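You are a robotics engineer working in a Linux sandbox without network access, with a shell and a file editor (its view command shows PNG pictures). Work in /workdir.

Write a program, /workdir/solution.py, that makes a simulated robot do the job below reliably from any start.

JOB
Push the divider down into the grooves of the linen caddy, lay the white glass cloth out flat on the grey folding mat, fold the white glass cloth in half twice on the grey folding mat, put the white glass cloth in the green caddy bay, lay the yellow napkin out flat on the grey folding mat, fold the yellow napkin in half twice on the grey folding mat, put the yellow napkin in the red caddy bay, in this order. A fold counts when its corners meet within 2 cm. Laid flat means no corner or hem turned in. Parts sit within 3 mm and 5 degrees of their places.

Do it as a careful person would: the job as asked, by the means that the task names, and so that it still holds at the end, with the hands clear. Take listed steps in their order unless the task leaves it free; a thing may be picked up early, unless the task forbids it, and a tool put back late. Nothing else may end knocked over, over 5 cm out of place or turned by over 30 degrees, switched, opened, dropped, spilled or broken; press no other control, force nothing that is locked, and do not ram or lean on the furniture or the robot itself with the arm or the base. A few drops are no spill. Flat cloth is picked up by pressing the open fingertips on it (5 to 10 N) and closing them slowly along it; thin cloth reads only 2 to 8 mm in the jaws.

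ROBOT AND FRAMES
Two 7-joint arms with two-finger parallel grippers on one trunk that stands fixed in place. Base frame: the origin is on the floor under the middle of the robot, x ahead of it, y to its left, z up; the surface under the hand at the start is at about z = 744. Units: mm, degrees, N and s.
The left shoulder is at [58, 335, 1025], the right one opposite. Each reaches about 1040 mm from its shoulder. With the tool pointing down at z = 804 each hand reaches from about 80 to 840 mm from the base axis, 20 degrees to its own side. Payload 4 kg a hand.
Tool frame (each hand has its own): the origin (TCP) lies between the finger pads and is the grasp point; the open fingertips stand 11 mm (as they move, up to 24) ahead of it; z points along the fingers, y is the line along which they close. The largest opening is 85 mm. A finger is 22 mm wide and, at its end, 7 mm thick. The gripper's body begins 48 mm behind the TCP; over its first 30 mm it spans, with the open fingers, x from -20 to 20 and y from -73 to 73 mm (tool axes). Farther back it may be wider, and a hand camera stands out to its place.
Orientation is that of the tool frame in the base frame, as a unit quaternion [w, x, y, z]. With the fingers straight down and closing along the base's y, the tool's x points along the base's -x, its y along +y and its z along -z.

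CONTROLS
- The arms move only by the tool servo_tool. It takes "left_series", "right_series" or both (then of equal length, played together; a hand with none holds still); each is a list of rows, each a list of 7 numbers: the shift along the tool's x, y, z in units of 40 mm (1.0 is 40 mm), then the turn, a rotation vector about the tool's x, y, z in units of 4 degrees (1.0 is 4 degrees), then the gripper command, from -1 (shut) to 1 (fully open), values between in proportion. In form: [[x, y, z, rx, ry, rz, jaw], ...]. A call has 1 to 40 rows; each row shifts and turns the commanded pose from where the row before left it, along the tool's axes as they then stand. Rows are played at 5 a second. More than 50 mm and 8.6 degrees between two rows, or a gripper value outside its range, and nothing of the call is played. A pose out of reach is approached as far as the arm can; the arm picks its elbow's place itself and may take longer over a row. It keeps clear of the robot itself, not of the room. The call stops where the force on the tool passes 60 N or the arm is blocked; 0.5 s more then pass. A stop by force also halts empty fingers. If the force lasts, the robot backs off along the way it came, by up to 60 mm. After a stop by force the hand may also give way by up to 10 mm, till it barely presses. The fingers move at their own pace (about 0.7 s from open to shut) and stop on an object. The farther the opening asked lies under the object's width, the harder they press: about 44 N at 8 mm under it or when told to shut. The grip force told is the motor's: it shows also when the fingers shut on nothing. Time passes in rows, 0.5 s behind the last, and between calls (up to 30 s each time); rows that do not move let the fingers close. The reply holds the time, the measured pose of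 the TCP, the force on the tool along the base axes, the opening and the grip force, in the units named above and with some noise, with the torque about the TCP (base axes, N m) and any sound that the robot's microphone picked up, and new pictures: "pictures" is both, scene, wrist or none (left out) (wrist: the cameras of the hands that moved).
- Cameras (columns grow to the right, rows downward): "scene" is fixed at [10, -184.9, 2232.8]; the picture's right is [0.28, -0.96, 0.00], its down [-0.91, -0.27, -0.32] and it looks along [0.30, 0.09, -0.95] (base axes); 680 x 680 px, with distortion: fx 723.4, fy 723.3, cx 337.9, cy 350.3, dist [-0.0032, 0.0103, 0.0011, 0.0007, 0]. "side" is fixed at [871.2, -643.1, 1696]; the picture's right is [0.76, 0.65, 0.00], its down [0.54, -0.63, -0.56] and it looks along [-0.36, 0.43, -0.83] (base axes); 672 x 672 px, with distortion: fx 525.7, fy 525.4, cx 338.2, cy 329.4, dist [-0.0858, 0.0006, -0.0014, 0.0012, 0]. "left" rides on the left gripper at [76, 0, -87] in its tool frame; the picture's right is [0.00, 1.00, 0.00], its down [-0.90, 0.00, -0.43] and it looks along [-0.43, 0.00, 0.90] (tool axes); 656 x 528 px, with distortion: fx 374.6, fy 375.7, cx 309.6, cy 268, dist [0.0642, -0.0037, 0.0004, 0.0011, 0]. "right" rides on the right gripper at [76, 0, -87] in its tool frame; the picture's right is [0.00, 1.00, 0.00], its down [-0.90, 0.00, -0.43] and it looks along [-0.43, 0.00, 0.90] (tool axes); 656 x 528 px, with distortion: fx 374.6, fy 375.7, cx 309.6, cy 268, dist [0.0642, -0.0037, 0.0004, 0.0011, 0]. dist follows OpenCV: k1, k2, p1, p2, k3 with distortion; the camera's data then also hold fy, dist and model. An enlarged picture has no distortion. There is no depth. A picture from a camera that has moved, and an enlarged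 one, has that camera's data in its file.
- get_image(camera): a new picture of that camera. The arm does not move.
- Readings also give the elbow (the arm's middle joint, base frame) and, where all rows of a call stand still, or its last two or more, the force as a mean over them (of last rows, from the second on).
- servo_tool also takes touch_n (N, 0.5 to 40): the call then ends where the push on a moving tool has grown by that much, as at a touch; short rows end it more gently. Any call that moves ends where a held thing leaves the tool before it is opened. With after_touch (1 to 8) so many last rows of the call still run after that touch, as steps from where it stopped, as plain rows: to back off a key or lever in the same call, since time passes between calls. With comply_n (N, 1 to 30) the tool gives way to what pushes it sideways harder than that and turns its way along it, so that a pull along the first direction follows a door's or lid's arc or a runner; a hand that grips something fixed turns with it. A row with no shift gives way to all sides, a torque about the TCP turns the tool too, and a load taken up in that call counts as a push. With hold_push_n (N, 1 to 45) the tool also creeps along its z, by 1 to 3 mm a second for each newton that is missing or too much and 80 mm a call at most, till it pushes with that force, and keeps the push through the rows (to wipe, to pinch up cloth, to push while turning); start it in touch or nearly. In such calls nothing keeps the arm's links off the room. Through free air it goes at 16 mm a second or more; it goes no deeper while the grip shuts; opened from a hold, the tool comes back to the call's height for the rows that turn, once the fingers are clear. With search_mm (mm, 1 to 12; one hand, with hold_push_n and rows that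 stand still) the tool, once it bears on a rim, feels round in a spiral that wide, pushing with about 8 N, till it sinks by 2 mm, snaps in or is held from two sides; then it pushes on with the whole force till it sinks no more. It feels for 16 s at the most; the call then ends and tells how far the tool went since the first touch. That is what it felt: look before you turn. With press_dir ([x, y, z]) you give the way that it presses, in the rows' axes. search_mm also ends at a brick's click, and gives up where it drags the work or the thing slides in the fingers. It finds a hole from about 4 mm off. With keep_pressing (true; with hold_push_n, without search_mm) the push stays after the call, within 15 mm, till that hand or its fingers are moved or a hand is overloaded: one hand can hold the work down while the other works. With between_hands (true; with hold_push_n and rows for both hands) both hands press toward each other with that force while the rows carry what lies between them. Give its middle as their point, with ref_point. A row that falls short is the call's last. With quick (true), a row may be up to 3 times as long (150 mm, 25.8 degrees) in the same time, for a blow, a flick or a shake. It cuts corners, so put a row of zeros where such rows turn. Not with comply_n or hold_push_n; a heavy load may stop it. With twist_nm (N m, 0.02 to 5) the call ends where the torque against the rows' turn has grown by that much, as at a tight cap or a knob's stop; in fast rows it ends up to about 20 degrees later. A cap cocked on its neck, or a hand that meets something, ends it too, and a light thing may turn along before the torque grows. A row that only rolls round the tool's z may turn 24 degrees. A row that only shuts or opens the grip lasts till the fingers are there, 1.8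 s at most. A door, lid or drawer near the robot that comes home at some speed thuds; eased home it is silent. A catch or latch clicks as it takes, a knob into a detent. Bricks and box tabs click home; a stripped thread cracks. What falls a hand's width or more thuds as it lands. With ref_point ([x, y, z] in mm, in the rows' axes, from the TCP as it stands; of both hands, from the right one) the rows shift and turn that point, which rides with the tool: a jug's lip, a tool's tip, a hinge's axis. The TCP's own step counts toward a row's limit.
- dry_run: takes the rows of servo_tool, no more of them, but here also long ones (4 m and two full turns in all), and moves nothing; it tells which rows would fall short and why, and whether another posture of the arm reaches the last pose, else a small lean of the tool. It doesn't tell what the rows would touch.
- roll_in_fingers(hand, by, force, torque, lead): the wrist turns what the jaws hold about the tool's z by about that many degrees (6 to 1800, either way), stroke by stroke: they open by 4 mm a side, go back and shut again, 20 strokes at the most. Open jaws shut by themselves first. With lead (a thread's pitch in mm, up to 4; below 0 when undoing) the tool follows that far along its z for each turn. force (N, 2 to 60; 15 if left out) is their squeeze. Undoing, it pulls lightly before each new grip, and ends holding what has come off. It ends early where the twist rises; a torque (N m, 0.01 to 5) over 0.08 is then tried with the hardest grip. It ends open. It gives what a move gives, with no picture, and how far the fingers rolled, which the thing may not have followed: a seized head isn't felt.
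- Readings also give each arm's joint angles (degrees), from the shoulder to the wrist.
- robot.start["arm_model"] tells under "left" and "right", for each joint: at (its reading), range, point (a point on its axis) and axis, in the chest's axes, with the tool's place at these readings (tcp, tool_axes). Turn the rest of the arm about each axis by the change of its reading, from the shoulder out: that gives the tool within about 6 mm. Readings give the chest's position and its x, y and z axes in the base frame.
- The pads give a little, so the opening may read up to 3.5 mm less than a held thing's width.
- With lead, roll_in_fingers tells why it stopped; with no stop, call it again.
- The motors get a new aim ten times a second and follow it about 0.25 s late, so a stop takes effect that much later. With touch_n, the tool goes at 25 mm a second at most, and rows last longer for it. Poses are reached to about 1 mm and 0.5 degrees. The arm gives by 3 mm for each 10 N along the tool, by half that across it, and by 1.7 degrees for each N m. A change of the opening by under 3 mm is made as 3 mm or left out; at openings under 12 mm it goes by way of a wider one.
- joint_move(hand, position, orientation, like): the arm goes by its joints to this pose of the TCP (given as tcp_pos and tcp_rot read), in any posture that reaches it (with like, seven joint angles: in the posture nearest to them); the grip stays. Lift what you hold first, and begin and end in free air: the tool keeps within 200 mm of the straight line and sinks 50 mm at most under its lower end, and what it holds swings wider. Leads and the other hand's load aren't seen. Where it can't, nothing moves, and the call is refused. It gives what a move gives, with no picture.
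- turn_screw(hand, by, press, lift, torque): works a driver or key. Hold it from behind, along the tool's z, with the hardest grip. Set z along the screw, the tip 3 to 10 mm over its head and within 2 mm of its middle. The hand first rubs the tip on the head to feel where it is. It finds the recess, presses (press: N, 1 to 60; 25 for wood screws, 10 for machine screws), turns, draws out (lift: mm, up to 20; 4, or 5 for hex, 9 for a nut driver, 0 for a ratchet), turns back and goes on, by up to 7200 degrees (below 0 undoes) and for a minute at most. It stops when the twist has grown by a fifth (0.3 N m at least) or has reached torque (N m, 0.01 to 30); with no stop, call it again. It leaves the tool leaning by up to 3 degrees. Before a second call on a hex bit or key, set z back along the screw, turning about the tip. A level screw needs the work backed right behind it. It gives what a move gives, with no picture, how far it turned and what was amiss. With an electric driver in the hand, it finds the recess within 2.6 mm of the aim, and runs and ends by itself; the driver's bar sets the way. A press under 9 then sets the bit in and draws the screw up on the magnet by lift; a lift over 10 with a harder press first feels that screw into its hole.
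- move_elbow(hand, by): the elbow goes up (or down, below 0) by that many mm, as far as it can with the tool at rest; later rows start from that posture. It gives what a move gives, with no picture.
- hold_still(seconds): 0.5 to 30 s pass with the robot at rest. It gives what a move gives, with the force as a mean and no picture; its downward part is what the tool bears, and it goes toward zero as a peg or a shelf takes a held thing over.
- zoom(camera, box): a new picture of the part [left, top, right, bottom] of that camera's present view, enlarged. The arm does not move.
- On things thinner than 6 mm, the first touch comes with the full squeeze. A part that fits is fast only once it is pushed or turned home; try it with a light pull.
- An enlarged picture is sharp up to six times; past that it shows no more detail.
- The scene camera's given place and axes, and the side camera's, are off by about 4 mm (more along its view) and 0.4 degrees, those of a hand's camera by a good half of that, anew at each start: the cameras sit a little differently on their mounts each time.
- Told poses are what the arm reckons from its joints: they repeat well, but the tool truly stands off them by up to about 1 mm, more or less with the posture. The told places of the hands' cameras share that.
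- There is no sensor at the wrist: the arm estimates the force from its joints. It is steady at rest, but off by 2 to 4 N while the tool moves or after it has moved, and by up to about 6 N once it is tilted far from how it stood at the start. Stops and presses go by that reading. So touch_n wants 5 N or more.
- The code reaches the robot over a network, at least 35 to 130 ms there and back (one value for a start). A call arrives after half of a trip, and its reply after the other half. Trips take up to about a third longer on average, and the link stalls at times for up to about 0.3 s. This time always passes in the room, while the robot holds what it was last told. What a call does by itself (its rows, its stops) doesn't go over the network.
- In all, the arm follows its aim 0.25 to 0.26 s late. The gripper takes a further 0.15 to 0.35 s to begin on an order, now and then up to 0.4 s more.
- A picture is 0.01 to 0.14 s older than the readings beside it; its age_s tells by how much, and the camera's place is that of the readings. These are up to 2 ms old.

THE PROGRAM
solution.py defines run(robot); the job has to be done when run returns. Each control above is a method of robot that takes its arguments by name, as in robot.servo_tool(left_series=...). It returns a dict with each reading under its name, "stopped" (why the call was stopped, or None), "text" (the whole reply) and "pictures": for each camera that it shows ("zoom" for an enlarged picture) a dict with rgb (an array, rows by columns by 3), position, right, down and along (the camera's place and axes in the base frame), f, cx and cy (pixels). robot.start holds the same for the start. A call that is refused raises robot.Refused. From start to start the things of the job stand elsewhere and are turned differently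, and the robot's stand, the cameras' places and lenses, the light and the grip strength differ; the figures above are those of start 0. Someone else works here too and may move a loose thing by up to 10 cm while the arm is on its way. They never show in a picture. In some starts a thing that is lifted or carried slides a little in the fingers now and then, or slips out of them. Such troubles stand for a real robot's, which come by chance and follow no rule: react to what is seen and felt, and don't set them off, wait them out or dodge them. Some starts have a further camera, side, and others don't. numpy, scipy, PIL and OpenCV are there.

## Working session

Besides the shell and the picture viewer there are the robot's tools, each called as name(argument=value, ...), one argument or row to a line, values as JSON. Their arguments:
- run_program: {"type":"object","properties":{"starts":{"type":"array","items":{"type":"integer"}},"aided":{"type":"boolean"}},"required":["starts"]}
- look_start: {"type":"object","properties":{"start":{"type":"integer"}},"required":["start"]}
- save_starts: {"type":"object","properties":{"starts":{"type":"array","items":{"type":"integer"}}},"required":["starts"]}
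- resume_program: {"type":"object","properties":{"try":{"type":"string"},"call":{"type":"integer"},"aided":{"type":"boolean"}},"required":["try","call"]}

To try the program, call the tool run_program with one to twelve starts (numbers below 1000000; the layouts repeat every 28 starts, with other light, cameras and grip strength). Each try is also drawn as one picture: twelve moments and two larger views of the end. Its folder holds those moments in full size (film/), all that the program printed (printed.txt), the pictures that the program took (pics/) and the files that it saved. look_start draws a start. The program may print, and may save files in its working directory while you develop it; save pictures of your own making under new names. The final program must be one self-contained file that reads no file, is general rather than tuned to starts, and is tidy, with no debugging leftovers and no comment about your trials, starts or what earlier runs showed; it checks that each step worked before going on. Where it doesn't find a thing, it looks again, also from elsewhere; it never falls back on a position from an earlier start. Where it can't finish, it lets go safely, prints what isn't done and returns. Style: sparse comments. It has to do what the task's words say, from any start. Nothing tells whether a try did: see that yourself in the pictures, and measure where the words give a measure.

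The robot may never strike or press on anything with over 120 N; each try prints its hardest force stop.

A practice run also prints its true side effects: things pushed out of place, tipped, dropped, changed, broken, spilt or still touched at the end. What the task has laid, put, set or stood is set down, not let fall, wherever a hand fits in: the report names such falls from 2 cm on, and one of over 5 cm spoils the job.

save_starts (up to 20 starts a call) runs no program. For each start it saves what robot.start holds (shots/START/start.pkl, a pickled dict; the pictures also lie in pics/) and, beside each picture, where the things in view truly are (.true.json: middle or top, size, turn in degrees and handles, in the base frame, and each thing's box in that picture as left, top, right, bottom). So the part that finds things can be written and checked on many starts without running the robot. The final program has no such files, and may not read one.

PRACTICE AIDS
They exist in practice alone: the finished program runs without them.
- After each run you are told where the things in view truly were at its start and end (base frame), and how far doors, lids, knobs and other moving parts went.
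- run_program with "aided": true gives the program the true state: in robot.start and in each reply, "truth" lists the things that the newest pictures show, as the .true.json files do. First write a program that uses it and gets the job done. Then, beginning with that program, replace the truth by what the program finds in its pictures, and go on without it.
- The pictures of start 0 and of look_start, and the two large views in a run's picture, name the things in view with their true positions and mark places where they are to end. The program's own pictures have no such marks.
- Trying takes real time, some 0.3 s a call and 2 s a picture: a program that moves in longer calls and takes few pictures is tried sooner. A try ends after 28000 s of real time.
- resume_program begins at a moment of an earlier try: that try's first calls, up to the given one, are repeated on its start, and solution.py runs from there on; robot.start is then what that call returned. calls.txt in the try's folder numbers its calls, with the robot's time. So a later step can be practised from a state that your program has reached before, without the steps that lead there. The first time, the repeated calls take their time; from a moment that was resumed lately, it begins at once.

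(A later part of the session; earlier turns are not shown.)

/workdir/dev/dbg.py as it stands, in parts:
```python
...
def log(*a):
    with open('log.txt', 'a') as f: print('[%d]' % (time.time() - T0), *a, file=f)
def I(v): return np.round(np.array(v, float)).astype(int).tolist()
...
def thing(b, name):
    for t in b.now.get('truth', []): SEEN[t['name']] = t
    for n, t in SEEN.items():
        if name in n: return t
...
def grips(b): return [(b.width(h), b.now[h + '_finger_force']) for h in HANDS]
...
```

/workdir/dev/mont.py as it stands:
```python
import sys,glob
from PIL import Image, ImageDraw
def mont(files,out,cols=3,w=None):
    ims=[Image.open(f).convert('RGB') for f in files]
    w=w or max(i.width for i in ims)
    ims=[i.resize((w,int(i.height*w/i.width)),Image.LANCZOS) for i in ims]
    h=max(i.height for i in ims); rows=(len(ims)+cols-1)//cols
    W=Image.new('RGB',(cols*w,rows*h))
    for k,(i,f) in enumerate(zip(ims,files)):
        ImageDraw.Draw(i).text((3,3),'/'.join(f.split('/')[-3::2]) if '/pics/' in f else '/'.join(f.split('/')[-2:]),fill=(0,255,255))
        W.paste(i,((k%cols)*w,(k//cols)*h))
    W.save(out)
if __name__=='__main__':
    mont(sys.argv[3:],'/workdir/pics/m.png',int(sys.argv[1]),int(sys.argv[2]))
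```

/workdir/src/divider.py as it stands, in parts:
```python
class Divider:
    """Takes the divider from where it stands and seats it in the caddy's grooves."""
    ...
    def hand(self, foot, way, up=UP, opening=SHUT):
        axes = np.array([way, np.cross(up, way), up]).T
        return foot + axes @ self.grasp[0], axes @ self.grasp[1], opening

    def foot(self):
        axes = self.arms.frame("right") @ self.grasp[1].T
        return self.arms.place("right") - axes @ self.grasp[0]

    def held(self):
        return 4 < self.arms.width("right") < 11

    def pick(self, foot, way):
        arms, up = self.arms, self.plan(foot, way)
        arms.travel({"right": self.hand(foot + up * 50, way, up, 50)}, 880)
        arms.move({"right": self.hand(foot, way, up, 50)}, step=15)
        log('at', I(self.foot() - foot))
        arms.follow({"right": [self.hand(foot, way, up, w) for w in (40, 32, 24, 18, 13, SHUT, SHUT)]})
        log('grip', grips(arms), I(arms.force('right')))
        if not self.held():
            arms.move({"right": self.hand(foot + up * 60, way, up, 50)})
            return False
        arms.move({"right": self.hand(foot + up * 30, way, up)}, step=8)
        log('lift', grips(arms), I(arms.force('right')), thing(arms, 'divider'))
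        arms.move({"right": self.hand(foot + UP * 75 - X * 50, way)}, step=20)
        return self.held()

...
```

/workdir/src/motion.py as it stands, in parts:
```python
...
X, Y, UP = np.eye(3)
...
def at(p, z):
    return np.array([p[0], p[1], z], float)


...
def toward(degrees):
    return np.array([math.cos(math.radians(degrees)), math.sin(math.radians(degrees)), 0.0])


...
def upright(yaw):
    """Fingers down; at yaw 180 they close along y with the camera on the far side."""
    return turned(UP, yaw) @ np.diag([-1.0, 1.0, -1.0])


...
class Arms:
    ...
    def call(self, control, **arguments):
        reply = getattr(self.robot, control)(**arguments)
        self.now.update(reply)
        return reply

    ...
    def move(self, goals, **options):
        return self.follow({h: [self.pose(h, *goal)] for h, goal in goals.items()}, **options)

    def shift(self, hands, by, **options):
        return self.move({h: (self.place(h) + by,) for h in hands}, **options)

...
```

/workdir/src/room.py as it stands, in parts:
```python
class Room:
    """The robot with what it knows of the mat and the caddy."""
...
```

```bash
cd /workdir; cat dev/lg.sh; dev/lg.sh 039 'zzz' | cut -c1-260
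```

```text
#!/bin/bash
# lg.sh RUN [exclude-regex]
for d in /workdir/runs/$1_start*; do echo "== ${d##*_}"; grep -vE "${2:-^$}" $d/log.txt | cut -c1-220 | sed 's/^\[[0-9]*\] //'; done
== start18
mat [-0.9 -0.1  0. ]
div [  0.3   0.4 -35. ] 95.1 -85.0
plan 18 30 0
at [-2, 0, -1]
grip [(85.2, 0.1), (8.0, 42.3)] [-2, 1, 0]
lift [(85.2, 0.1), (8.0, 41.6)] [-4, 0, -4] {'name': 'divider', 'centre': [795.0, 82.0, 811.0], 'size': [218.0, 8.0, 70.0], 'yaw': -85.0, 'tilt': 18, 'foot_top_z': [776.0, 845.0]}
caddy [  0.7  -0.7 -14. ] 6.2 -173.0 [(85.2, 0.1), (0.0, 33.4)]
over None [-1.8  0.2 52.3] [-3.  1. -0.] [-0.08, -0.38, -0.22] (0.0, 33.5) [700.0, -85.0, 779.0] [624.0, -434.0, 761.0]
one end None [-3.1 -0.1 32.8] [-4.  2. -1.] [-0.32, -0.53, -0.22] (0.0, 33.7) [700.0, -85.0, 779.0] [624.0, -434.0, 761.0]
wall None [ 3.5  0.  33. ] [-4.  2. -1.] [-0.23, -0.53, -0.37] (0.0, 33.7) [700.0, -85.0, 779.0] [624.0, -434.0, 761.0]
level None [ 2.8 -0.2 26.9] [-4.  2. -3.] [-0.3, -0.64, -0.33] (0.0, 34.1) [700.0, -85.0, 779.0] [624.0, -434.0, 761.0]
down None [2.3 1.3 1.4] [-3.  3. -2.] [-0.37, -0.54, -0.34] (0.0, 33.9) [700.0, -85.0, 779.0] [624.0, -434.0, 761.0]
push None [  3.1   0.6 -32. ] [-13.   3.  17.] [-0.16, -0.7, -0.39] (0.0, 32.2) [700.0, -85.0, 779.0] [624.0, -434.0, 761.0]
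touch None [ 624.36792833 -434.43572054  811.40004801]
press [ 624.26792833 -435.13572054  763.30004801] [-1.   0.  -1.5] 
END {'name': 'divider', 'centre': [700.0, -85.0, 779.0], 'size': [218.0, 8.0, 70.0], 'yaw': -113.0, 'tilt': 0, 'foot_top_z': [744.0, 814.0]} {'name': 'linen caddy', 'centre': [624.0, -434.0, 761.0], 'size': [236.0,
== start2
mat [ 0.4 -0.7  0. ]
div [  0.2  -0.9 -35. ] 93.4 -87.0
plan 0 0 0
at [0, 0, -1]
grip [(85.1, 0.1), (8.1, 43.4)] [0, 0, 0]
lift [(85.1, 0.0), (8.1, 43.7)] [-1, 1, -2] {'name': 'divider', 'centre': [734.0, -129.0, 809.0], 'size': [218.0, 8.0, 70.0], 'yaw': -86.0, 'tilt': 0, 'foot_top_z': [774.0, 845.0]}
caddy [  0.4  -0.9 -14. ] 84.4 -96.0 [(85.1, 0.1), (8.1, 44.1)]
over None [-0.4 -2.3 53.2] [ 0. -0. -1.] [0.13, -0.05, -0.11] (8.1, 44.0) [530.0, -531.0, 830.0] [530.0, -530.0, 761.0]
one end None [-0.  -2.7 33.1] [-2.  1.  1.] [-0.11, -0.13, 0.05] (8.1, 44.2) [531.0, -531.0, 810.0] [530.0, -530.0, 761.0]
wall None [ 0.1  0.8 32.1] [-1. -2. -1.] [-0.27, -0.23, 0.0] (8.1, 43.7) [530.0, -528.0, 809.0] [530.0, -530.0, 761.0]
level None [ 0.2  3.3 27.2] [-2. -3. -0.] [0.0, -0.09, 0.06] (8.1, 43.5) [531.0, -527.0, 804.0] [530.0, -528.0, 761.0]
down None [0.2 3.2 3.9] [-2. -2.  2.] [-0.11, -0.02, -0.01] (8.1, 43.7) [531.0, -527.0, 781.0] [530.0, -528.0, 761.0]
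push None [0.4 3.1 3.8] [-8.  0. 21.] [0.07, 0.1, 0.04] (8.1, 43.3) [531.0, -527.0, 781.0] [530.0, -528.0, 761.0]
touch stopped in row 5 (right hand): the force on the tool changed by as much as was asked; the commanded pose now lies on the row's line, as far along as the tool got [ 530.10451103 -531.20411652  815.70019196]
press [ 530.4981389  -531.25656934  815.60023995] [-8.7  3.4 27. ] 
END {'name': 'divider', 'centre': [531.0, -527.0, 781.0], 'size': [218.0, 8.0, 70.0], 'yaw': -96.0, 'tilt': 0, 'foot_top_z': [746.0, 816.0]} {'name': 'linen caddy', 'centre': [530.0, -528.0, 761.0], 'size': [236.0,
== start26
mat [ 1.6 -1.   0. ]
== start3
mat [ 0.2 -1.7  0. ]
div [ -0.5  -2.1 -35. ] 92.8 -87.0
plan 11 30 0
at [0, 0, 0]
grip [(85.1, 0.1), (7.9, 35.7)] [0, 0, 0]
lift [(85.1, 0.1), (7.9, 35.7)] [0, 0, -1] {'name': 'divider', 'centre': [804.0, -36.0, 813.0], 'size': [218.0, 8.0, 70.0], 'yaw': -87.0, 'tilt': 11, 'foot_top_z': [778.0, 848.0]}
caddy [  0.   -1.5 -14. ] 78.1 78.0 [(85.1, 0.0), (0.0, 25.9)]
over None [-1.9 -2.2 52.5] [-0.  0. -0.] [0.17, 0.03, -0.02] (0.0, 26.3) [670.0, -445.0, 802.0] [620.0, -468.0, 761.0]
one end None [-0.  -2.3 33.2] [-1.  0.  1.] [0.27, -0.12, -0.1] (0.0, 26.2) [670.0, -445.0, 802.0] [620.0, -468.0, 761.0]
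wall None [ 1.   2.9 33. ] [-2. -1.  0.] [0.42, -0.24, -0.3] (0.0, 25.7) [670.0, -445.0, 802.0] [620.0, -468.0, 761.0]
level None [ 0.8  3.3 26.6] [-0.  0.  0.] [0.2, -0.06, -0.03] (0.0, 26.7) [670.0, -445.0, 802.0] [620.0, -468.0, 761.0]
down None [-0.2  2.   1.5] [0. 0. 1.] [0.04, -0.08, 0.12] (0.0, 25.7) [670.0, -445.0, 802.0] [620.0, -468.0, 761.0]
push None [ -0.   2. -32.] [-7.  1. 19.] [0.21, -0.13, 0.07] (0.0, 25.8) [713.0, -444.0, 773.0] [620.0, -468.0, 761.0]
touch None [ 619.55263332 -469.05715447  812.00009596]
press [ 619.75263332 -469.45715447  763.90009596] [-0.5 -0.4  0.8] 
END {'name': 'divider', 'centre': [713.0, -444.0, 773.0], 'size': [218.0, 8.0, 70.0], 'yaw': -94.0, 'tilt': 88, 'foot_top_z': [747.0, 799.0]} {'name': 'linen caddy', 'centre': [620.0, -468.0, 761.0], 'size': [236.0
== start4
mat [-0.1  0.7  0. ]
div [ -1.1  -0.1 -35. ] 79.4 -100.0
plan 5 50 0
at [-1, 0, 0]
grip [(85.1, 0.0), (7.9, 42.9)] [-3, 0, -1]
lift [(85.1, 0.0), (7.9, 42.5)] [-2, 1, -2] {'name': 'divider', 'centre': [830.0, -29.0, 811.0], 'size': [218.0, 8.0, 70.0], 'yaw': -100.0, 'tilt': 5, 'foot_top_z': [776.0, 847.0]}
caddy [ -0.8   0.8 -14. ] 92.8 -87.0 [(85.1, 0.0), (7.9, 42.8)]
over None [ 0.7 -2.4 52. ] [-2.  2. -1.] [-0.26, -0.27, -0.39] (7.9, 42.6) [644.0, -452.0, 831.0] [644.0, -452.0, 761.0]
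one end None [ 0.6 -2.  33.4] [-1.  1. -3.] [0.03, -0.05, -0.28] (7.9, 43.7) [644.0, -451.0, 812.0] [644.0, -452.0, 761.0]
wall None [ 0.1 -0.8 33.2] [-2. -4. -3.] [-0.2, -0.16, -0.2] (7.9, 42.8) [643.0, -450.0, 812.0] [644.0, -452.0, 761.0]
level None [-0.4  3.3 26.6] [-2. -3. -2.] [-0.03, -0.08, -0.19] (7.9, 42.8) [643.0, -448.0, 805.0] [643.0, -448.0, 761.0]
down None [0.1 3.3 4.9] [-2. -2.  2.] [-0.23, -0.19, -0.29] (7.9, 42.4) [643.0, -448.0, 784.0] [643.0, -448.0, 761.0]
push None [0.9 5.3 1.6] [-6. -1. 18.] [0.0, -0.06, -0.29] (7.9, 41.9) [644.0, -447.0, 781.0] [643.0, -448.0, 761.0]
touch stopped in row 5 (right hand): the force on the tool changed by as much as was asked; the commanded pose now lies on the row's line, as far along as the tool got [ 643.99501145 -450.90813277  815.70076747]
press [ 644.59067758 -450.84723388  815.50081548] [-10.2   0.   28.1] 
END {'name': 'divider', 'centre': [644.0, -447.0, 781.0], 'size': [218.0, 8.0, 70.0], 'yaw': -87.0, 'tilt': 0, 'foot_top_z': [746.0, 816.0]} {'name': 'linen caddy', 'centre': [643.0, -448.0, 761.0], 'size': [236.0,
== start6
mat [ 0.3 -0.9  0. ]
div [  0.2  -0.4 -35. ] 106.5 -74.0
plan 4 5 0
at [0, 0, 0]
grip [(85.2, 0.1), (7.9, 25.8)] [2, -2, 0]
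lift [(85.2, 0.1), (7.9, 26.1)] [1, -1, -1] {'name': 'divider', 'centre': [742.0, -60.0, 812.0], 'size': [218.0, 8.0, 70.0], 'yaw': -73.0, 'tilt': 4, 'foot_top_z': [777.0, 847.0]}
caddy [  0.9  -0.7 -14. ] 7.3 -173.0 [(85.2, 0.0), (7.9, 26.5)]
over None [-2.6 -0.3 52.9] [ 1. -1. -0.] [0.12, 0.09, 0.12] (7.9, 25.6) [520.0, -533.0, 835.0] [518.0, -532.0, 761.0]
one end None [-2.3 -0.1 33.2] [ 1.  0. -0.] [0.15, 0.12, 0.15] (7.9, 25.5) [520.0, -533.0, 816.0] [518.0, -532.0, 761.0]
wall None [-0.2 -0.1 32.8] [-6. -2.  2.] [0.47, 0.12, 0.16] (7.9, 26.1) [522.0, -533.0, 816.0] [519.0, -532.0, 761.0]
level None [ 3.6  1.3 26.4] [-2.  0.  1.] [0.19, 0.17, 0.06] (7.9, 25.6) [524.0, -532.0, 809.0] [523.0, -532.0, 761.0]
down None [3.7 1.1 2.5] [-2.  1.  3.] [0.09, 0.21, 0.15] (7.9, 25.7) [524.0, -532.0, 785.0] [523.0, -532.0, 761.0]
push None [ 3.9  1.  -2.2] [-8.  3. 19.] [0.12, 0.39, 0.19] (7.9, 25.9) [524.0, -532.0, 781.0] [523.0, -532.0, 761.0]
touch stopped in row 5 (right hand): the force on the tool changed by as much as was asked; the commanded pose now lies on the row's line, as far along as the tool got [ 519.1592951  -532.90068582  815.70024001]
press [ 519.26316945 -533.12771034  815.600192  ] [-8.   2.6 28.5] 
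END {'name': 'divider', 'centre': [524.0, -532.0, 781.0], 'size': [218.0, 8.0, 70.0], 'yaw': -173.0, 'tilt': 0, 'foot_top_z': [746.0, 816.0]} {'name': 'linen caddy', 'centre': [523.0, -532.0, 761.0], 'size': [236.0
```

```bash
cd /workdir; for s in 3 18; do cut -c1-250 runs/039_start$s/calls.txt | sed -n 8,20p; done; ls runs/039_start26/pics runs/039_start3/pics | grep png | tr '\n' ' '; cat dev/pm.py
```

```text
8 38.4 s servo_tool
9 40.5 s servo_tool
10 43.7 s servo_tool
11 45.1 s servo_tool
12 48.1 s servo_tool
13 49.7 s servo_tool
14 51.1 s servo_tool
15 54.5 s servo_tool
16 56.9 s servo_tool
17 59.4 s servo_tool
18 60.8 s servo_tool
19 61.9 s servo_tool
20 63.3 s servo_tool
8 37.3 s servo_tool
9 39.1 s servo_tool
10 42.3 s servo_tool
11 43.8 s servo_tool
12 47.2 s servo_tool
13 48.6 s servo_tool
14 49.8 s servo_tool
15 52.5 s servo_tool
16 55.6 s servo_tool
17 58.0 s servo_tool
18 59.4 s servo_tool
19 60.6 s servo_tool
20 62.0 s servo_tool
000_left.png 000_right.png 000_scene.png 000_side.png 005_left.png 005_right.png 006_right.png 008_right.png 009_right.png 011_right.png 013_right.png 014_right.png 015_right.png 016_right.png 000_left.png 000_right.png 000_scene.png 000_side.png 005_left.png 005_right.png 006_right.png 008_right.png 009_right.png 011_right.png 012_right.png 014_right.png 022_right.png 023_right.png 025_right.png 041_right.png # pm.py RUN COLS WIDTH start:idx,idx ... (idx into the sorted list of non-initial pictures)
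import sys,glob
sys.path.insert(0,'/workdir/dev')
from mont import mont
run,cols,w=sys.argv[1],int(sys.argv[2]),int(sys.argv[3]); files=[]
for a in sys.argv[4:]:
    s,ix=a.split(':')
    fs=[f for f in sorted(glob.glob(f'/workdir/runs/{run}_start{s}/pics/*.png')) if '/000_' not in f]
    files+=[fs[int(i)] for i in ix.split(',') if -len(fs)<=int(i)<len(fs)] if ix else fs
mont(files,'/workdir/pics/m.png',cols,w)
```

View /workdir/runs/039_start18/film.png

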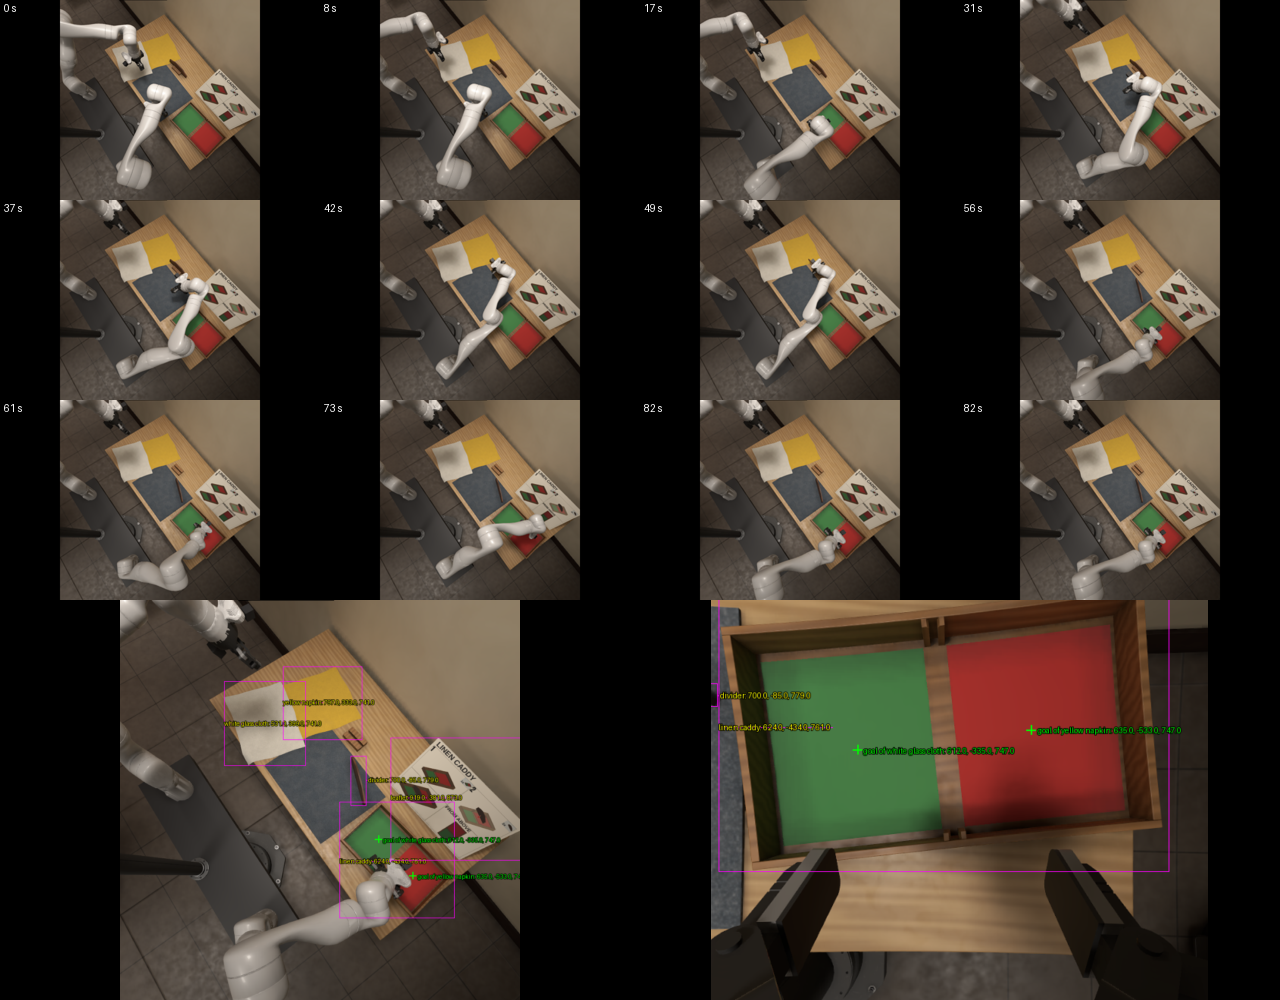

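```bash
cd /workdir
cat >> dev/dbg.py <<'E'
_call = Arms.call
def _logged(self, control, **k):
    r = _call(self, control, **k)
    s = r.get('stopped'); snd = re.findall(r'[^\n]*(?:sound|thud|click)[^\n]*', r['text'])
    if (s and 'as was asked' not in s) or snd: log('  !!', r.get('clock'), (s or '')[:110], snd)
    return r
Arms.call = _logged
E
cat > dev/e34.py <<'E'

def run(robot):
    room = Room(robot); b = room.arms; d = Divider(room)
    x, y, z, w = Rotation.from_matrix(upright(250)).as_quat()
    b.call("joint_move", hand='right', position=[560.0, -200.0, 960.0], orientation=[float(v) for v in (w, x, y, z)], like=[-25, 15, -30, 95, 8, 72, -60])
    D = thing(b, 'divider'); K = thing(b, 'linen'); way = toward(D['yaw']); way *= np.sign(way[1]); l = toward(K['yaw']); l *= np.sign(l @ toward(50))
    d.pick(at(D['centre'], 746), way); t0 = b.now['clock']
    r = b.move({'right': d.hand(at(K['centre'], 794), l)}, step=25, pictures='scene')
    log('carried', round(b.now['clock'] - t0, 1), grips(b)[1], I(d.foot() - at(K['centre'], 0)), 'rel', I(thing(b, 'divider')['centre'] - d.foot() - UP * 35), thing(b, 'divider'))
    if not d.held():
        b.shift(['right'], UP * 200, pictures='both'); log(thing(b, 'divider'))
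E
sed -i 's/arms.move({"right": self.hand(foot + UP \* 75 - X \* 50, way)}, step=20)/arms.move({"right": self.hand(foot + UP * 48 - X * 40, way)}, step=20)/' src/divider.py
cat src/motion.py src/sight.py src/room.py dev/dbg.py src/divider.py dev/e34.py > solution.py; python3 -c "import solution"
```

```text
(no output)
```

run_program(
  starts=[3,18,5,12,15,17,19,20,21,22,23,24],
  aided=true,
)

```text
start 3: the program ran to its end; ended at 22 s after 7 calls; force stops 0; side effects: linen divider is still touched; picture: runs/040_start3/film.png
truly, at the start (base frame, mm): linen caddy middle [620.0, -468.0, 761.0], turned 78.0 degrees; divider middle [817.0, -36.0, 781.0], turned -87.0 degrees; white glass cloth middle [540.0, 294.0, 741.0], its own corners [[382.0, 471.0, 741.0], [408.0, 111.0, 747.0], [688.0, 123.0, 746.0], [662.0, 483.0, 741.0]], 100% lying open; grey folding mat top [585.0, -95.0, 744.0], turned -90.0 degrees; green caddy bay top [718.0, -489.0, 747.0], turned 78.0 degrees; yellow napkin middle [787.0, 273.0, 741.0], its own corners [[588.0, 372.0, 741.0], [686.0, 86.0, 746.0], [975.0, 178.0, 741.0], [877.0, 464.0, 742.0]], 100% lying open; red caddy bay top [522.0, -448.0, 747.0], turned 78.0 degrees
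truly, at the end (base frame, mm): linen caddy middle [507.0, -662.0, 761.0], turned 65.0 degrees; divider middle [622.0, -467.0, 807.0], turned -101.0 degrees; white glass cloth middle [540.0, 294.0, 741.0], its own corners [[382.0, 471.0, 741.0], [408.0, 111.0, 747.0], [688.0, 123.0, 746.0], [662.0, 483.0, 741.0]], 100% lying open; grey folding mat top [585.0, -95.0, 744.0], turned -90.0 degrees; green caddy bay top [598.0, -705.0, 747.0], turned 65.0 degrees; yellow napkin middle [787.0, 273.0, 741.0], its own corners [[588.0, 372.0, 741.0], [686.0, 86.0, 746.0], [975.0, 178.0, 741.0], [877.0, 464.0, 742.0]], 100% lying open; red caddy bay top [417.0, -620.0, 747.0], turned 65.0 degrees; leaflet middle [959.0, -357.0, 873.0], turned -89.0 degrees

start 18: the program ran to its end; ended at 22 s after 7 calls; force stops 0; side effects: linen divider is still touched; picture: runs/040_start18/film.png
truly, at the start (base frame, mm): linen caddy middle [624.0, -434.0, 761.0], turned -173.0 degrees; divider middle [817.0, 83.0, 781.0], turned -85.0 degrees; white glass cloth middle [531.0, 399.0, 741.0], its own corners [[443.0, 619.0, 741.0], [355.0, 273.0, 716.0], [611.0, 186.0, 746.0], [710.0, 534.0, 741.0]], 100% lying open; grey folding mat top [585.0, 5.0, 744.0], turned -90.0 degrees; green caddy bay top [613.0, -335.0, 747.0], turned -173.0 degrees; yellow napkin middle [797.0, 333.0, 741.0], its own corners [[679.0, 521.0, 741.0], [613.0, 225.0, 742.0], [908.0, 153.0, 741.0], [974.0, 448.0, 742.0]], 100% lying open; red caddy bay top [635.0, -533.0, 747.0], turned -173.0 degrees; slotted rest middle [817.0, 83.0, 752.0], turned -85.0 degrees
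truly, at the end (base frame, mm): linen caddy middle [624.0, -434.0, 761.0], turned -173.0 degrees; divider middle [623.0, -433.0, 836.0], turned -173.0 degrees; white glass cloth middle [531.0, 399.0, 741.0], its own corners [[443.0, 619.0, 741.0], [355.0, 273.0, 716.0], [611.0, 186.0, 746.0], [710.0, 534.0, 741.0]], 100% lying open; grey folding mat top [585.0, 5.0, 744.0], turned -90.0 degrees; green caddy bay top [613.0, -335.0, 747.0], turned -173.0 degrees; yellow napkin middle [797.0, 333.0, 741.0], its own corners [[679.0, 521.0, 741.0], [613.0, 225.0, 742.0], [908.0, 153.0, 741.0], [974.0, 448.0, 742.0]], 100% lying open; red caddy bay top [635.0, -533.0, 747.0], turned -173.0 degrees; leaflet middle [919.0, -381.0, 873.0], turned -86.0 degrees; slotted rest middle [810.0, 83.0, 752.0], turned -85.0 degrees

start 5: the program ran to its end; ended at 22 s after 7 calls; force stops 0; side effects: linen divider is still touched; picture: runs/040_start5/film.png
truly, at the start (base frame, mm): linen caddy middle [632.0, -492.0, 761.0], turned -97.0 degrees; divider middle [831.0, -66.0, 781.0], turned -92.0 degrees; white glass cloth middle [527.0, 323.0, 741.0], its own corners [[378.0, 507.0, 741.0], [387.0, 146.0, 741.0], [667.0, 144.0, 742.0], [657.0, 506.0, 741.0]], 100% lying open; grey folding mat top [585.0, -95.0, 744.0], turned -90.0 degrees; green caddy bay top [533.0, -479.0, 747.0], turned -97.0 degrees; yellow napkin middle [749.0, 239.0, 741.0], its own corners [[602.0, 406.0, 741.0], [584.0, 105.0, 746.0], [886.0, 79.0, 741.0], [905.0, 381.0, 742.0]], 100% lying open; red caddy bay top [731.0, -505.0, 747.0], turned -97.0 degrees
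truly, at the end (base frame, mm): linen caddy middle [632.0, -492.0, 761.0], turned -97.0 degrees; divider middle [631.0, -490.0, 829.0], turned -97.0 degrees; white glass cloth middle [527.0, 323.0, 741.0], its own corners [[378.0, 507.0, 741.0], [387.0, 146.0, 741.0], [667.0, 144.0, 742.0], [657.0, 506.0, 741.0]], 100% lying open; grey folding mat top [585.0, -95.0, 744.0], turned -90.0 degrees; green caddy bay top [533.0, -479.0, 747.0], turned -97.0 degrees; yellow napkin middle [749.0, 239.0, 741.0], its own corners [[602.0, 406.0, 741.0], [584.0, 105.0, 746.0], [886.0, 79.0, 741.0], [905.0, 381.0, 742.0]], 100% lying open; red caddy bay top [731.0, -505.0, 747.0], turned -97.0 degrees; leaflet middle [964.0, -370.0, 873.0], turned -90.0 degrees

start 12: the program ran to its end; ended at 21 s after 7 calls; force stops 0; side effects: linen divider is still touched; picture: runs/040_start12/film.png
truly, at the start (base frame, mm): linen caddy middle [592.0, -418.0, 761.0], turned -91.0 degrees; divider middle [741.0, -45.0, 781.0], turned -90.0 degrees; white glass cloth middle [478.0, 343.0, 741.0], its own corners [[307.0, 504.0, 732.0], [364.0, 149.0, 745.0], [642.0, 185.0, 743.0], [582.0, 542.0, 741.0]], 100% lying open; grey folding mat top [535.0, -45.0, 744.0], turned -90.0 degrees; green caddy bay top [492.0, -417.0, 747.0], turned -91.0 degrees; yellow napkin middle [744.0, 315.0, 741.0], its own corners [[668.0, 523.0, 741.0], [542.0, 248.0, 741.0], [815.0, 116.0, 741.0], [941.0, 391.0, 742.0]], 100% lying open; red caddy bay top [692.0, -419.0, 747.0], turned -91.0 degrees; slotted rest middle [741.0, -45.0, 752.0], turned -90.0 degrees
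truly, at the end (base frame, mm): linen caddy middle [592.0, -418.0, 761.0], turned -91.0 degrees; divider middle [590.0, -418.0, 826.0], turned -91.0 degrees; white glass cloth middle [478.0, 343.0, 741.0], its own corners [[307.0, 504.0, 732.0], [364.0, 149.0, 745.0], [642.0, 185.0, 743.0], [582.0, 542.0, 741.0]], 100% lying open; grey folding mat top [535.0, -45.0, 744.0], turned -90.0 degrees; green caddy bay top [492.0, -417.0, 747.0], turned -91.0 degrees; yellow napkin middle [744.0, 315.0, 741.0], its own corners [[668.0, 523.0, 741.0], [542.0, 248.0, 741.0], [815.0, 116.0, 741.0], [941.0, 391.0, 742.0]], 100% lying open; red caddy bay top [692.0, -419.0, 747.0], turned -91.0 degrees; leaflet middle [912.0, -310.0, 873.0], turned -91.0 degrees; slotted rest middle [741.0, -45.0, 752.0], turned -90.0 degrees

start 15: the program ran to its end; ended at 21 s after 7 calls; force stops 0; side effects: linen divider is still touched; picture: runs/040_start15/film.png
truly, at the start (base frame, mm): linen caddy middle [539.0, -430.0, 761.0], turned -94.0 degrees; divider middle [716.0, -49.0, 781.0], turned -82.0 degrees; white glass cloth middle [408.0, 311.0, 741.0], its own corners [[276.0, 507.0, 741.0], [258.0, 147.0, 726.0], [532.0, 120.0, 745.0], [554.0, 481.0, 742.0]], 100% lying open; grey folding mat top [485.0, -45.0, 744.0], turned -90.0 degrees; green caddy bay top [440.0, -423.0, 747.0], turned -94.0 degrees; yellow napkin middle [679.0, 338.0, 740.0], its own corners [[506.0, 477.0, 741.0], [539.0, 177.0, 741.0], [842.0, 204.0, 741.0], [808.0, 505.0, 742.0]], 100% lying open; red caddy bay top [639.0, -436.0, 747.0], turned -94.0 degrees; slotted rest middle [716.0, -49.0, 752.0], turned -82.0 degrees; leaflet middle [864.0, -320.0, 873.0],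 turned -90.0 degrees
truly, at the end (base frame, mm): linen caddy middle [539.0, -430.0, 761.0], turned -94.0 degrees; divider middle [538.0, -429.0, 829.0], turned -94.0 degrees; white glass cloth middle [408.0, 311.0, 741.0], its own corners [[276.0, 507.0, 741.0], [258.0, 147.0, 726.0], [532.0, 120.0, 745.0], [554.0, 481.0, 742.0]], 100% lying open; grey folding mat top [485.0, -45.0, 744.0], turned -90.0 degrees; green caddy bay top [440.0, -423.0, 747.0], turned -94.0 degrees; yellow napkin middle [679.0, 338.0, 740.0], its own corners [[506.0, 477.0, 741.0], [539.0, 177.0, 741.0], [842.0, 204.0, 741.0], [808.0, 505.0, 742.0]], 100% lying open; red caddy bay top [639.0, -436.0, 747.0], turned -94.0 degrees; leaflet middle [864.0, -320.0, 873.0], turned -90.0 degrees; slotted rest middle [716.0, -49.0, 752.0], turned -82.0 degrees

start 17: the program ran to its end; ended at 20 s after 7 calls; force stops 0; side effects: linen divider is still touched; picture: runs/040_start17/film.png
truly, at the start (base frame, mm): linen caddy middle [628.0, -486.0, 761.0], turned -94.0 degrees; divider middle [805.0, -118.0, 781.0], turned -93.0 degrees; white glass cloth middle [517.0, 288.0, 741.0], its own corners [[377.0, 479.0, 741.0], [368.0, 118.0, 738.0], [648.0, 103.0, 748.0], [657.0, 464.0, 741.0]], 100% lying open; grey folding mat top [585.0, -95.0, 744.0], turned -90.0 degrees; green caddy bay top [528.0, -479.0, 747.0], turned -94.0 degrees; yellow napkin middle [790.0, 289.0, 740.0], its own corners [[708.0, 495.0, 741.0], [590.0, 216.0, 741.0], [867.0, 93.0, 741.0], [985.0, 371.0, 742.0]], 100% lying open; red caddy bay top [728.0, -493.0, 747.0], turned -94.0 degrees; slotted rest middle [805.0, -118.0, 752.0], turned -93.0 degrees
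truly, at the end (base frame, mm): linen caddy middle [628.0, -486.0, 761.0], turned -94.0 degrees; divider middle [629.0, -486.0, 830.0], turned -94.0 degrees; white glass cloth middle [517.0, 288.0, 741.0], its own corners [[377.0, 479.0, 741.0], [368.0, 118.0, 738.0], [648.0, 103.0, 748.0], [657.0, 464.0, 741.0]], 100% lying open; grey folding mat top [585.0, -95.0, 744.0], turned -90.0 degrees; green caddy bay top [528.0, -479.0, 747.0], turned -94.0 degrees; yellow napkin middle [790.0, 289.0, 740.0], its own corners [[708.0, 495.0, 741.0], [590.0, 216.0, 741.0], [867.0, 93.0, 741.0], [985.0, 371.0, 742.0]], 100% lying open; red caddy bay top [728.0, -493.0, 747.0], turned -94.0 degrees; leaflet middle [964.0, -370.0, 873.0], turned -90.0 degrees; slotted rest middle [804.0, -118.0, 752.0], turned -93.0 degrees

start 19: the program ran to its end; ended at 22 s after 7 calls; force stops 0; side effects: linen divider is still touched; picture: runs/040_start19/film.png
truly, at the start (base frame, mm): linen caddy middle [573.0, -439.0, 761.0], turned -93.0 degrees; divider middle [757.0, 10.0, 781.0], turned -94.0 degrees; white glass cloth middle [486.0, 327.0, 741.0], its own corners [[359.0, 527.0, 741.0], [326.0, 168.0, 740.0], [604.0, 133.0, 746.0], [637.0, 493.0, 742.0]], 100% lying open; grey folding mat top [535.0, -45.0, 744.0], turned -90.0 degrees; green caddy bay top [473.0, -434.0, 747.0], turned -93.0 degrees; yellow napkin middle [740.0, 369.0, 740.0], its own corners [[613.0, 551.0, 741.0], [561.0, 253.0, 741.0], [859.0, 195.0, 741.0], [911.0, 493.0, 742.0]], 100% lying open; red caddy bay top [673.0, -443.0, 747.0], turned -93.0 degrees; slotted rest middle [757.0, 10.0, 752.0], turned -94.0 degrees
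truly, at the end (base frame, mm): linen caddy middle [573.0, -439.0, 761.0], turned -93.0 degrees; divider middle [573.0, -440.0, 825.0], turned -93.0 degrees; white glass cloth middle [486.0, 327.0, 741.0], its own corners [[359.0, 527.0, 741.0], [326.0, 168.0, 740.0], [604.0, 133.0, 746.0], [637.0, 493.0, 742.0]], 100% lying open; grey folding mat top [535.0, -45.0, 744.0], turned -90.0 degrees; green caddy bay top [473.0, -434.0, 747.0], turned -93.0 degrees; yellow napkin middle [740.0, 369.0, 740.0], its own corners [[613.0, 551.0, 741.0], [561.0, 253.0, 741.0], [859.0, 195.0, 741.0], [911.0, 493.0, 742.0]], 100% lying open; red caddy bay top [673.0, -443.0, 747.0], turned -93.0 degrees; leaflet middle [909.0, -306.0, 873.0], turned -91.0 degrees; slotted rest middle [757.0, 10.0, 752.0], turned -94.0 degrees

start 20: the program ran to its end; ended at 20 s after 7 calls; force stops 0; side effects: linen divider is still touched; picture: runs/040_start20/film.png
truly, at the start (base frame, mm): linen caddy middle [579.0, -516.0, 761.0], turned -94.0 degrees; divider middle [764.0, -185.0, 781.0], turned -90.0 degrees; white glass cloth middle [497.0, 225.0, 741.0], its own corners [[374.0, 427.0, 741.0], [334.0, 68.0, 742.0], [612.0, 29.0, 745.0], [650.0, 388.0, 741.0]], 100% lying open; grey folding mat top [535.0, -145.0, 744.0], turned -90.0 degrees; green caddy bay top [479.0, -508.0, 747.0], turned -94.0 degrees; yellow napkin middle [760.0, 210.0, 741.0], its own corners [[562.0, 311.0, 741.0], [657.0, 24.0, 745.0], [947.0, 113.0, 741.0], [852.0, 400.0, 742.0]], 100% lying open; red caddy bay top [679.0, -524.0, 747.0], turned -94.0 degrees; slotted rest middle [764.0, -185.0, 752.0], turned -90.0 degrees
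truly, at the end (base frame, mm): linen caddy middle [579.0, -516.0, 761.0], turned -94.0 degrees; divider middle [579.0, -516.0, 829.0], turned -94.0 degrees; white glass cloth middle [497.0, 225.0, 741.0], its own corners [[374.0, 427.0, 741.0], [334.0, 68.0, 742.0], [612.0, 29.0, 745.0], [650.0, 388.0, 741.0]], 100% lying open; grey folding mat top [535.0, -145.0, 744.0], turned -90.0 degrees; green caddy bay top [479.0, -508.0, 747.0], turned -94.0 degrees; yellow napkin middle [760.0, 210.0, 741.0], its own corners [[562.0, 311.0, 741.0], [657.0, 24.0, 745.0], [947.0, 113.0, 741.0], [852.0, 400.0, 742.0]], 100% lying open; red caddy bay top [679.0, -524.0, 747.0], turned -94.0 degrees; leaflet middle [913.0, -415.0, 873.0], turned -91.0 degrees; slotted rest middle [764.0, -185.0, 752.0], turned -90.0 degrees

start 21: the program ran to its end; ended at 21 s after 7 calls; force stops 0; side effects: linen divider is still touched; picture: runs/040_start21/film.png
truly, at the start (base frame, mm): linen caddy middle [595.0, -411.0, 761.0], turned -89.0 degrees; divider middle [765.0, 37.0, 781.0], turned -94.0 degrees; white glass cloth middle [468.0, 374.0, 740.0], its own corners [[304.0, 528.0, 712.0], [362.0, 175.0, 741.0], [638.0, 223.0, 742.0], [564.0, 577.0, 741.0]], 100% lying open; grey folding mat top [535.0, -45.0, 744.0], turned -90.0 degrees; green caddy bay top [495.0, -413.0, 747.0], turned -89.0 degrees; yellow napkin middle [734.0, 304.0, 741.0], its own corners [[641.0, 505.0, 741.0], [538.0, 221.0, 741.0], [821.0, 112.0, 741.0], [924.0, 396.0, 742.0]], 100% lying open; red caddy bay top [695.0, -410.0, 747.0], turned -89.0 degrees; slotted rest middle [765.0, 37.0, 752.0], turned -94.0 degrees
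truly, at the end (base frame, mm): linen caddy middle [595.0, -411.0, 761.0], turned -89.0 degrees; divider middle [595.0, -411.0, 827.0], turned -89.0 degrees; white glass cloth middle [468.0, 374.0, 740.0], its own corners [[304.0, 528.0, 712.0], [362.0, 175.0, 741.0], [638.0, 223.0, 742.0], [564.0, 577.0, 741.0]], 100% lying open; grey folding mat top [535.0, -45.0, 744.0], turned -90.0 degrees; green caddy bay top [495.0, -413.0, 747.0], turned -89.0 degrees; yellow napkin middle [734.0, 304.0, 741.0], its own corners [[641.0, 505.0, 741.0], [538.0, 221.0, 741.0], [821.0, 112.0, 741.0], [924.0, 396.0, 742.0]], 100% lying open; red caddy bay top [695.0, -410.0, 747.0], turned -89.0 degrees; leaflet middle [914.0, -320.0, 873.0], turned -90.0 degrees

start 22: the program ran to its end; ended at 22 s after 7 calls; force stops 0; side effects: linen divider is still touched; picture: runs/040_start22/film.png
truly, at the start (base frame, mm): linen caddy middle [514.0, -555.0, 761.0], turned -108.0 degrees; divider middle [733.0, -21.0, 781.0], turned -79.0 degrees; white glass cloth middle [410.0, 273.0, 741.0], its own corners [[283.0, 473.0, 741.0], [257.0, 114.0, 722.0], [528.0, 79.0, 745.0], [561.0, 439.0, 742.0]], 100% lying open; grey folding mat top [485.0, -95.0, 744.0], turned -90.0 degrees; green caddy bay top [419.0, -524.0, 747.0], turned -108.0 degrees; yellow napkin middle [649.0, 278.0, 740.0], its own corners [[500.0, 443.0, 741.0], [486.0, 140.0, 741.0], [789.0, 120.0, 741.0], [803.0, 423.0, 742.0]], 100% lying open; red caddy bay top [609.0, -587.0, 747.0], turned -108.0 degrees; slotted rest middle [733.0, -21.0, 752.0], turned -79.0 degrees; leaflet middle [862.0, -360.0, 873.0], turned -89.0 degrees
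truly, at the end (base frame, mm): linen caddy middle [514.0, -555.0, 761.0], turned -108.0 degrees; divider middle [513.0, -553.0, 830.0], turned -108.0 degrees; white glass cloth middle [410.0, 273.0, 741.0], its own corners [[283.0, 473.0, 741.0], [257.0, 114.0, 722.0], [528.0, 79.0, 745.0], [561.0, 439.0, 742.0]], 100% lying open; grey folding mat top [485.0, -95.0, 744.0], turned -90.0 degrees; green caddy bay top [419.0, -524.0, 747.0], turned -108.0 degrees; yellow napkin middle [649.0, 278.0, 740.0], its own corners [[500.0, 443.0, 741.0], [486.0, 140.0, 741.0], [789.0, 120.0, 741.0], [803.0, 423.0, 742.0]], 100% lying open; red caddy bay top [609.0, -587.0, 747.0], turned -108.0 degrees; leaflet middle [862.0, -360.0, 873.0], turned -89.0 degrees

start 23: the program ran to its end; ended at 20 s after 7 calls; force stops 0; side effects: linen divider is still touched; picture: runs/040_start23/film.png
truly, at the start (base frame, mm): linen caddy middle [556.0, -523.0, 761.0], turned -177.0 degrees; divider middle [714.0, -54.0, 781.0], turned -95.0 degrees; white glass cloth middle [438.0, 310.0, 741.0], its own corners [[258.0, 462.0, 735.0], [334.0, 110.0, 747.0], [610.0, 161.0, 742.0], [532.0, 514.0, 741.0]], 100% lying open; grey folding mat top [485.0, -95.0, 744.0], turned -90.0 degrees; green caddy bay top [551.0, -424.0, 747.0], turned -177.0 degrees; yellow napkin middle [673.0, 278.0, 740.0], its own corners [[517.0, 436.0, 741.0], [516.0, 134.0, 741.0], [819.0, 127.0, 741.0], [820.0, 429.0, 742.0]], 100% lying open; red caddy bay top [561.0, -623.0, 747.0], turned -177.0 degrees; slotted rest middle [714.0, -54.0, 752.0], turned -95.0 degrees; leaflet middle [844.0, -413.0, 873.0], turned -86.0 degrees
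truly, at the end (base frame, mm): linen caddy middle [556.0, -523.0, 761.0], turned -177.0 degrees; divider middle [553.0, -521.0, 828.0], turned -177.0 degrees; white glass cloth middle [438.0, 310.0, 741.0], its own corners [[258.0, 462.0, 735.0], [334.0, 110.0, 747.0], [610.0, 161.0, 742.0], [532.0, 514.0, 741.0]], 100% lying open; grey folding mat top [485.0, -95.0, 744.0], turned -90.0 degrees; green caddy bay top [551.0, -424.0, 747.0], turned -177.0 degrees; yellow napkin middle [673.0, 278.0, 740.0], its own corners [[517.0, 436.0, 741.0], [516.0, 134.0, 741.0], [819.0, 127.0, 741.0], [820.0, 429.0, 742.0]], 100% lying open; red caddy bay top [561.0, -623.0, 747.0], turned -177.0 degrees; leaflet middle [844.0, -413.0, 873.0], turned -86.0 degrees; slotted rest middle [714.0, -54.0, 752.0], turned -95.0 degrees

start 24: the program ran to its end; ended at 23 s after 7 calls; force stops 0; side effects: linen divider is still touched; picture: runs/040_start24/film.png
truly, at the start (base frame, mm): linen caddy middle [523.0, -538.0, 761.0], turned -86.0 degrees; divider middle [714.0, -101.0, 781.0], turned -97.0 degrees; white glass cloth middle [425.0, 253.0, 741.0], its own corners [[253.0, 402.0, 716.0], [324.0, 52.0, 747.0], [599.0, 106.0, 743.0], [516.0, 458.0, 741.0]], 100% lying open; grey folding mat top [485.0, -145.0, 744.0], turned -90.0 degrees; green caddy bay top [423.0, -545.0, 747.0], turned -86.0 degrees; yellow napkin middle [714.0, 201.0, 741.0], its own corners [[610.0, 397.0, 741.0], [523.0, 107.0, 741.0], [812.0, 14.0, 741.0], [899.0, 304.0, 742.0]], 100% lying open; red caddy bay top [623.0, -531.0, 747.0], turned -86.0 degrees; leaflet middle [857.0, -443.0, 873.0], turned -92.0 degrees; slotted rest middle [714.0, -101.0, 752.0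], turned -97.0 degrees
truly, at the end (base frame, mm): linen caddy middle [523.0, -538.0, 761.0], turned -86.0 degrees; divider middle [523.0, -538.0, 828.0], turned -86.0 degrees; white glass cloth middle [425.0, 253.0, 741.0], its own corners [[253.0, 402.0, 716.0], [324.0, 52.0, 747.0], [599.0, 106.0, 743.0], [516.0, 458.0, 741.0]], 100% lying open; grey folding mat top [485.0, -145.0, 744.0], turned -90.0 degrees; green caddy bay top [423.0, -545.0, 747.0], turned -86.0 degrees; yellow napkin middle [714.0, 201.0, 741.0], its own corners [[610.0, 397.0, 741.0], [523.0, 107.0, 741.0], [812.0, 14.0, 741.0], [899.0, 304.0, 742.0]], 100% lying open; red caddy bay top [623.0, -531.0, 747.0], turned -86.0 degrees; leaflet middle [857.0, -443.0, 873.0], turned -92.0 degrees; slotted rest middle [714.0, -101.0, 752.0], turned -97.0 degrees
```

```bash
cd /workdir; dev/lg.sh 040 'plan|at \[|lift|grip' | sed "s/'name': 'divider', //; s/'size': \[218.0, 8.0, 70.0\], //"
```

```text
== start12
carried 3.8 (8.0, 28.9) [-2, 1, 792] rel [0, -1, -1] {'centre': [590.0, -418.0, 826.0], 'yaw': -91.0, 'tilt': 1, 'foot_top_z': [790.0, 862.0]}
== start15
carried 4.0 (8.0, 39.1) [0, 2, 794] rel [0, 0, 0] {'centre': [539.0, -428.0, 829.0], 'yaw': -94.0, 'tilt': 0, 'foot_top_z': [794.0, 864.0]}
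== start17
carried 3.8 (8.0, 35.7) [2, -1, 794] rel [-1, 1, 1] {'centre': [629.0, -486.0, 830.0], 'yaw': -94.0, 'tilt': 0, 'foot_top_z': [795.0, 865.0]}
== start18
carried 5.3 (8.0, 42.1) [-2, 1, 795] rel [1, 0, 5] {'centre': [623.0, -433.0, 835.0], 'yaw': -173.0, 'tilt': 0, 'foot_top_z': [800.0, 871.0]}
== start19
carried 4.4 (8.0, 32.1) [0, -1, 795] rel [0, 0, -5] {'centre': [573.0, -440.0, 825.0], 'yaw': -93.0, 'tilt': 1, 'foot_top_z': [788.0, 862.0]}
== start20
carried 3.5 (7.9, 43.4) [0, 0, 794] rel [1, 0, 0] {'centre': [580.0, -516.0, 829.0], 'yaw': -94.0, 'tilt': 0, 'foot_top_z': [793.0, 864.0]}
== start21
carried 4.6 (8.0, 23.2) [-1, 1, 793] rel [1, -1, -1] {'centre': [595.0, -411.0, 827.0], 'yaw': -89.0, 'tilt': 0, 'foot_top_z': [792.0, 863.0]}
== start22
carried 5.2 (8.0, 24.9) [-1, 1, 795] rel [0, 1, 0] {'centre': [513.0, -553.0, 830.0], 'yaw': -108.0, 'tilt': 0, 'foot_top_z': [794.0, 866.0]}
== start23
carried 4.5 (8.0, 20.9) [-2, 2, 793] rel [-1, 0, 0] {'centre': [553.0, -521.0, 828.0], 'yaw': -177.0, 'tilt': 0, 'foot_top_z': [792.0, 863.0]}
== start24
carried 4.4 (8.0, 43.7) [0, 1, 795] rel [0, -1, -2] {'centre': [523.0, -538.0, 828.0], 'yaw': -86.0, 'tilt': 0, 'foot_top_z': [793.0, 864.0]}
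== start3
carried 4.6 (7.9, 35.8) [1, 0, 795] rel [1, 1, -23] {'centre': [622.0, -467.0, 807.0], 'yaw': -101.0, 'tilt': 1, 'foot_top_z': [772.0, 843.0]}
== start5
carried 4.6 (8.1, 41.4) [-1, 2, 793] rel [0, 0, 1] {'centre': [631.0, -490.0, 829.0], 'yaw': -97.0, 'tilt': 0, 'foot_top_z': [794.0, 864.0]}
```

```bash
cd /workdir; python3 dev/pm.py 039 4 480 2:6,7 4:6,7 26:5,6,7,8
```

```text
(no output)
```

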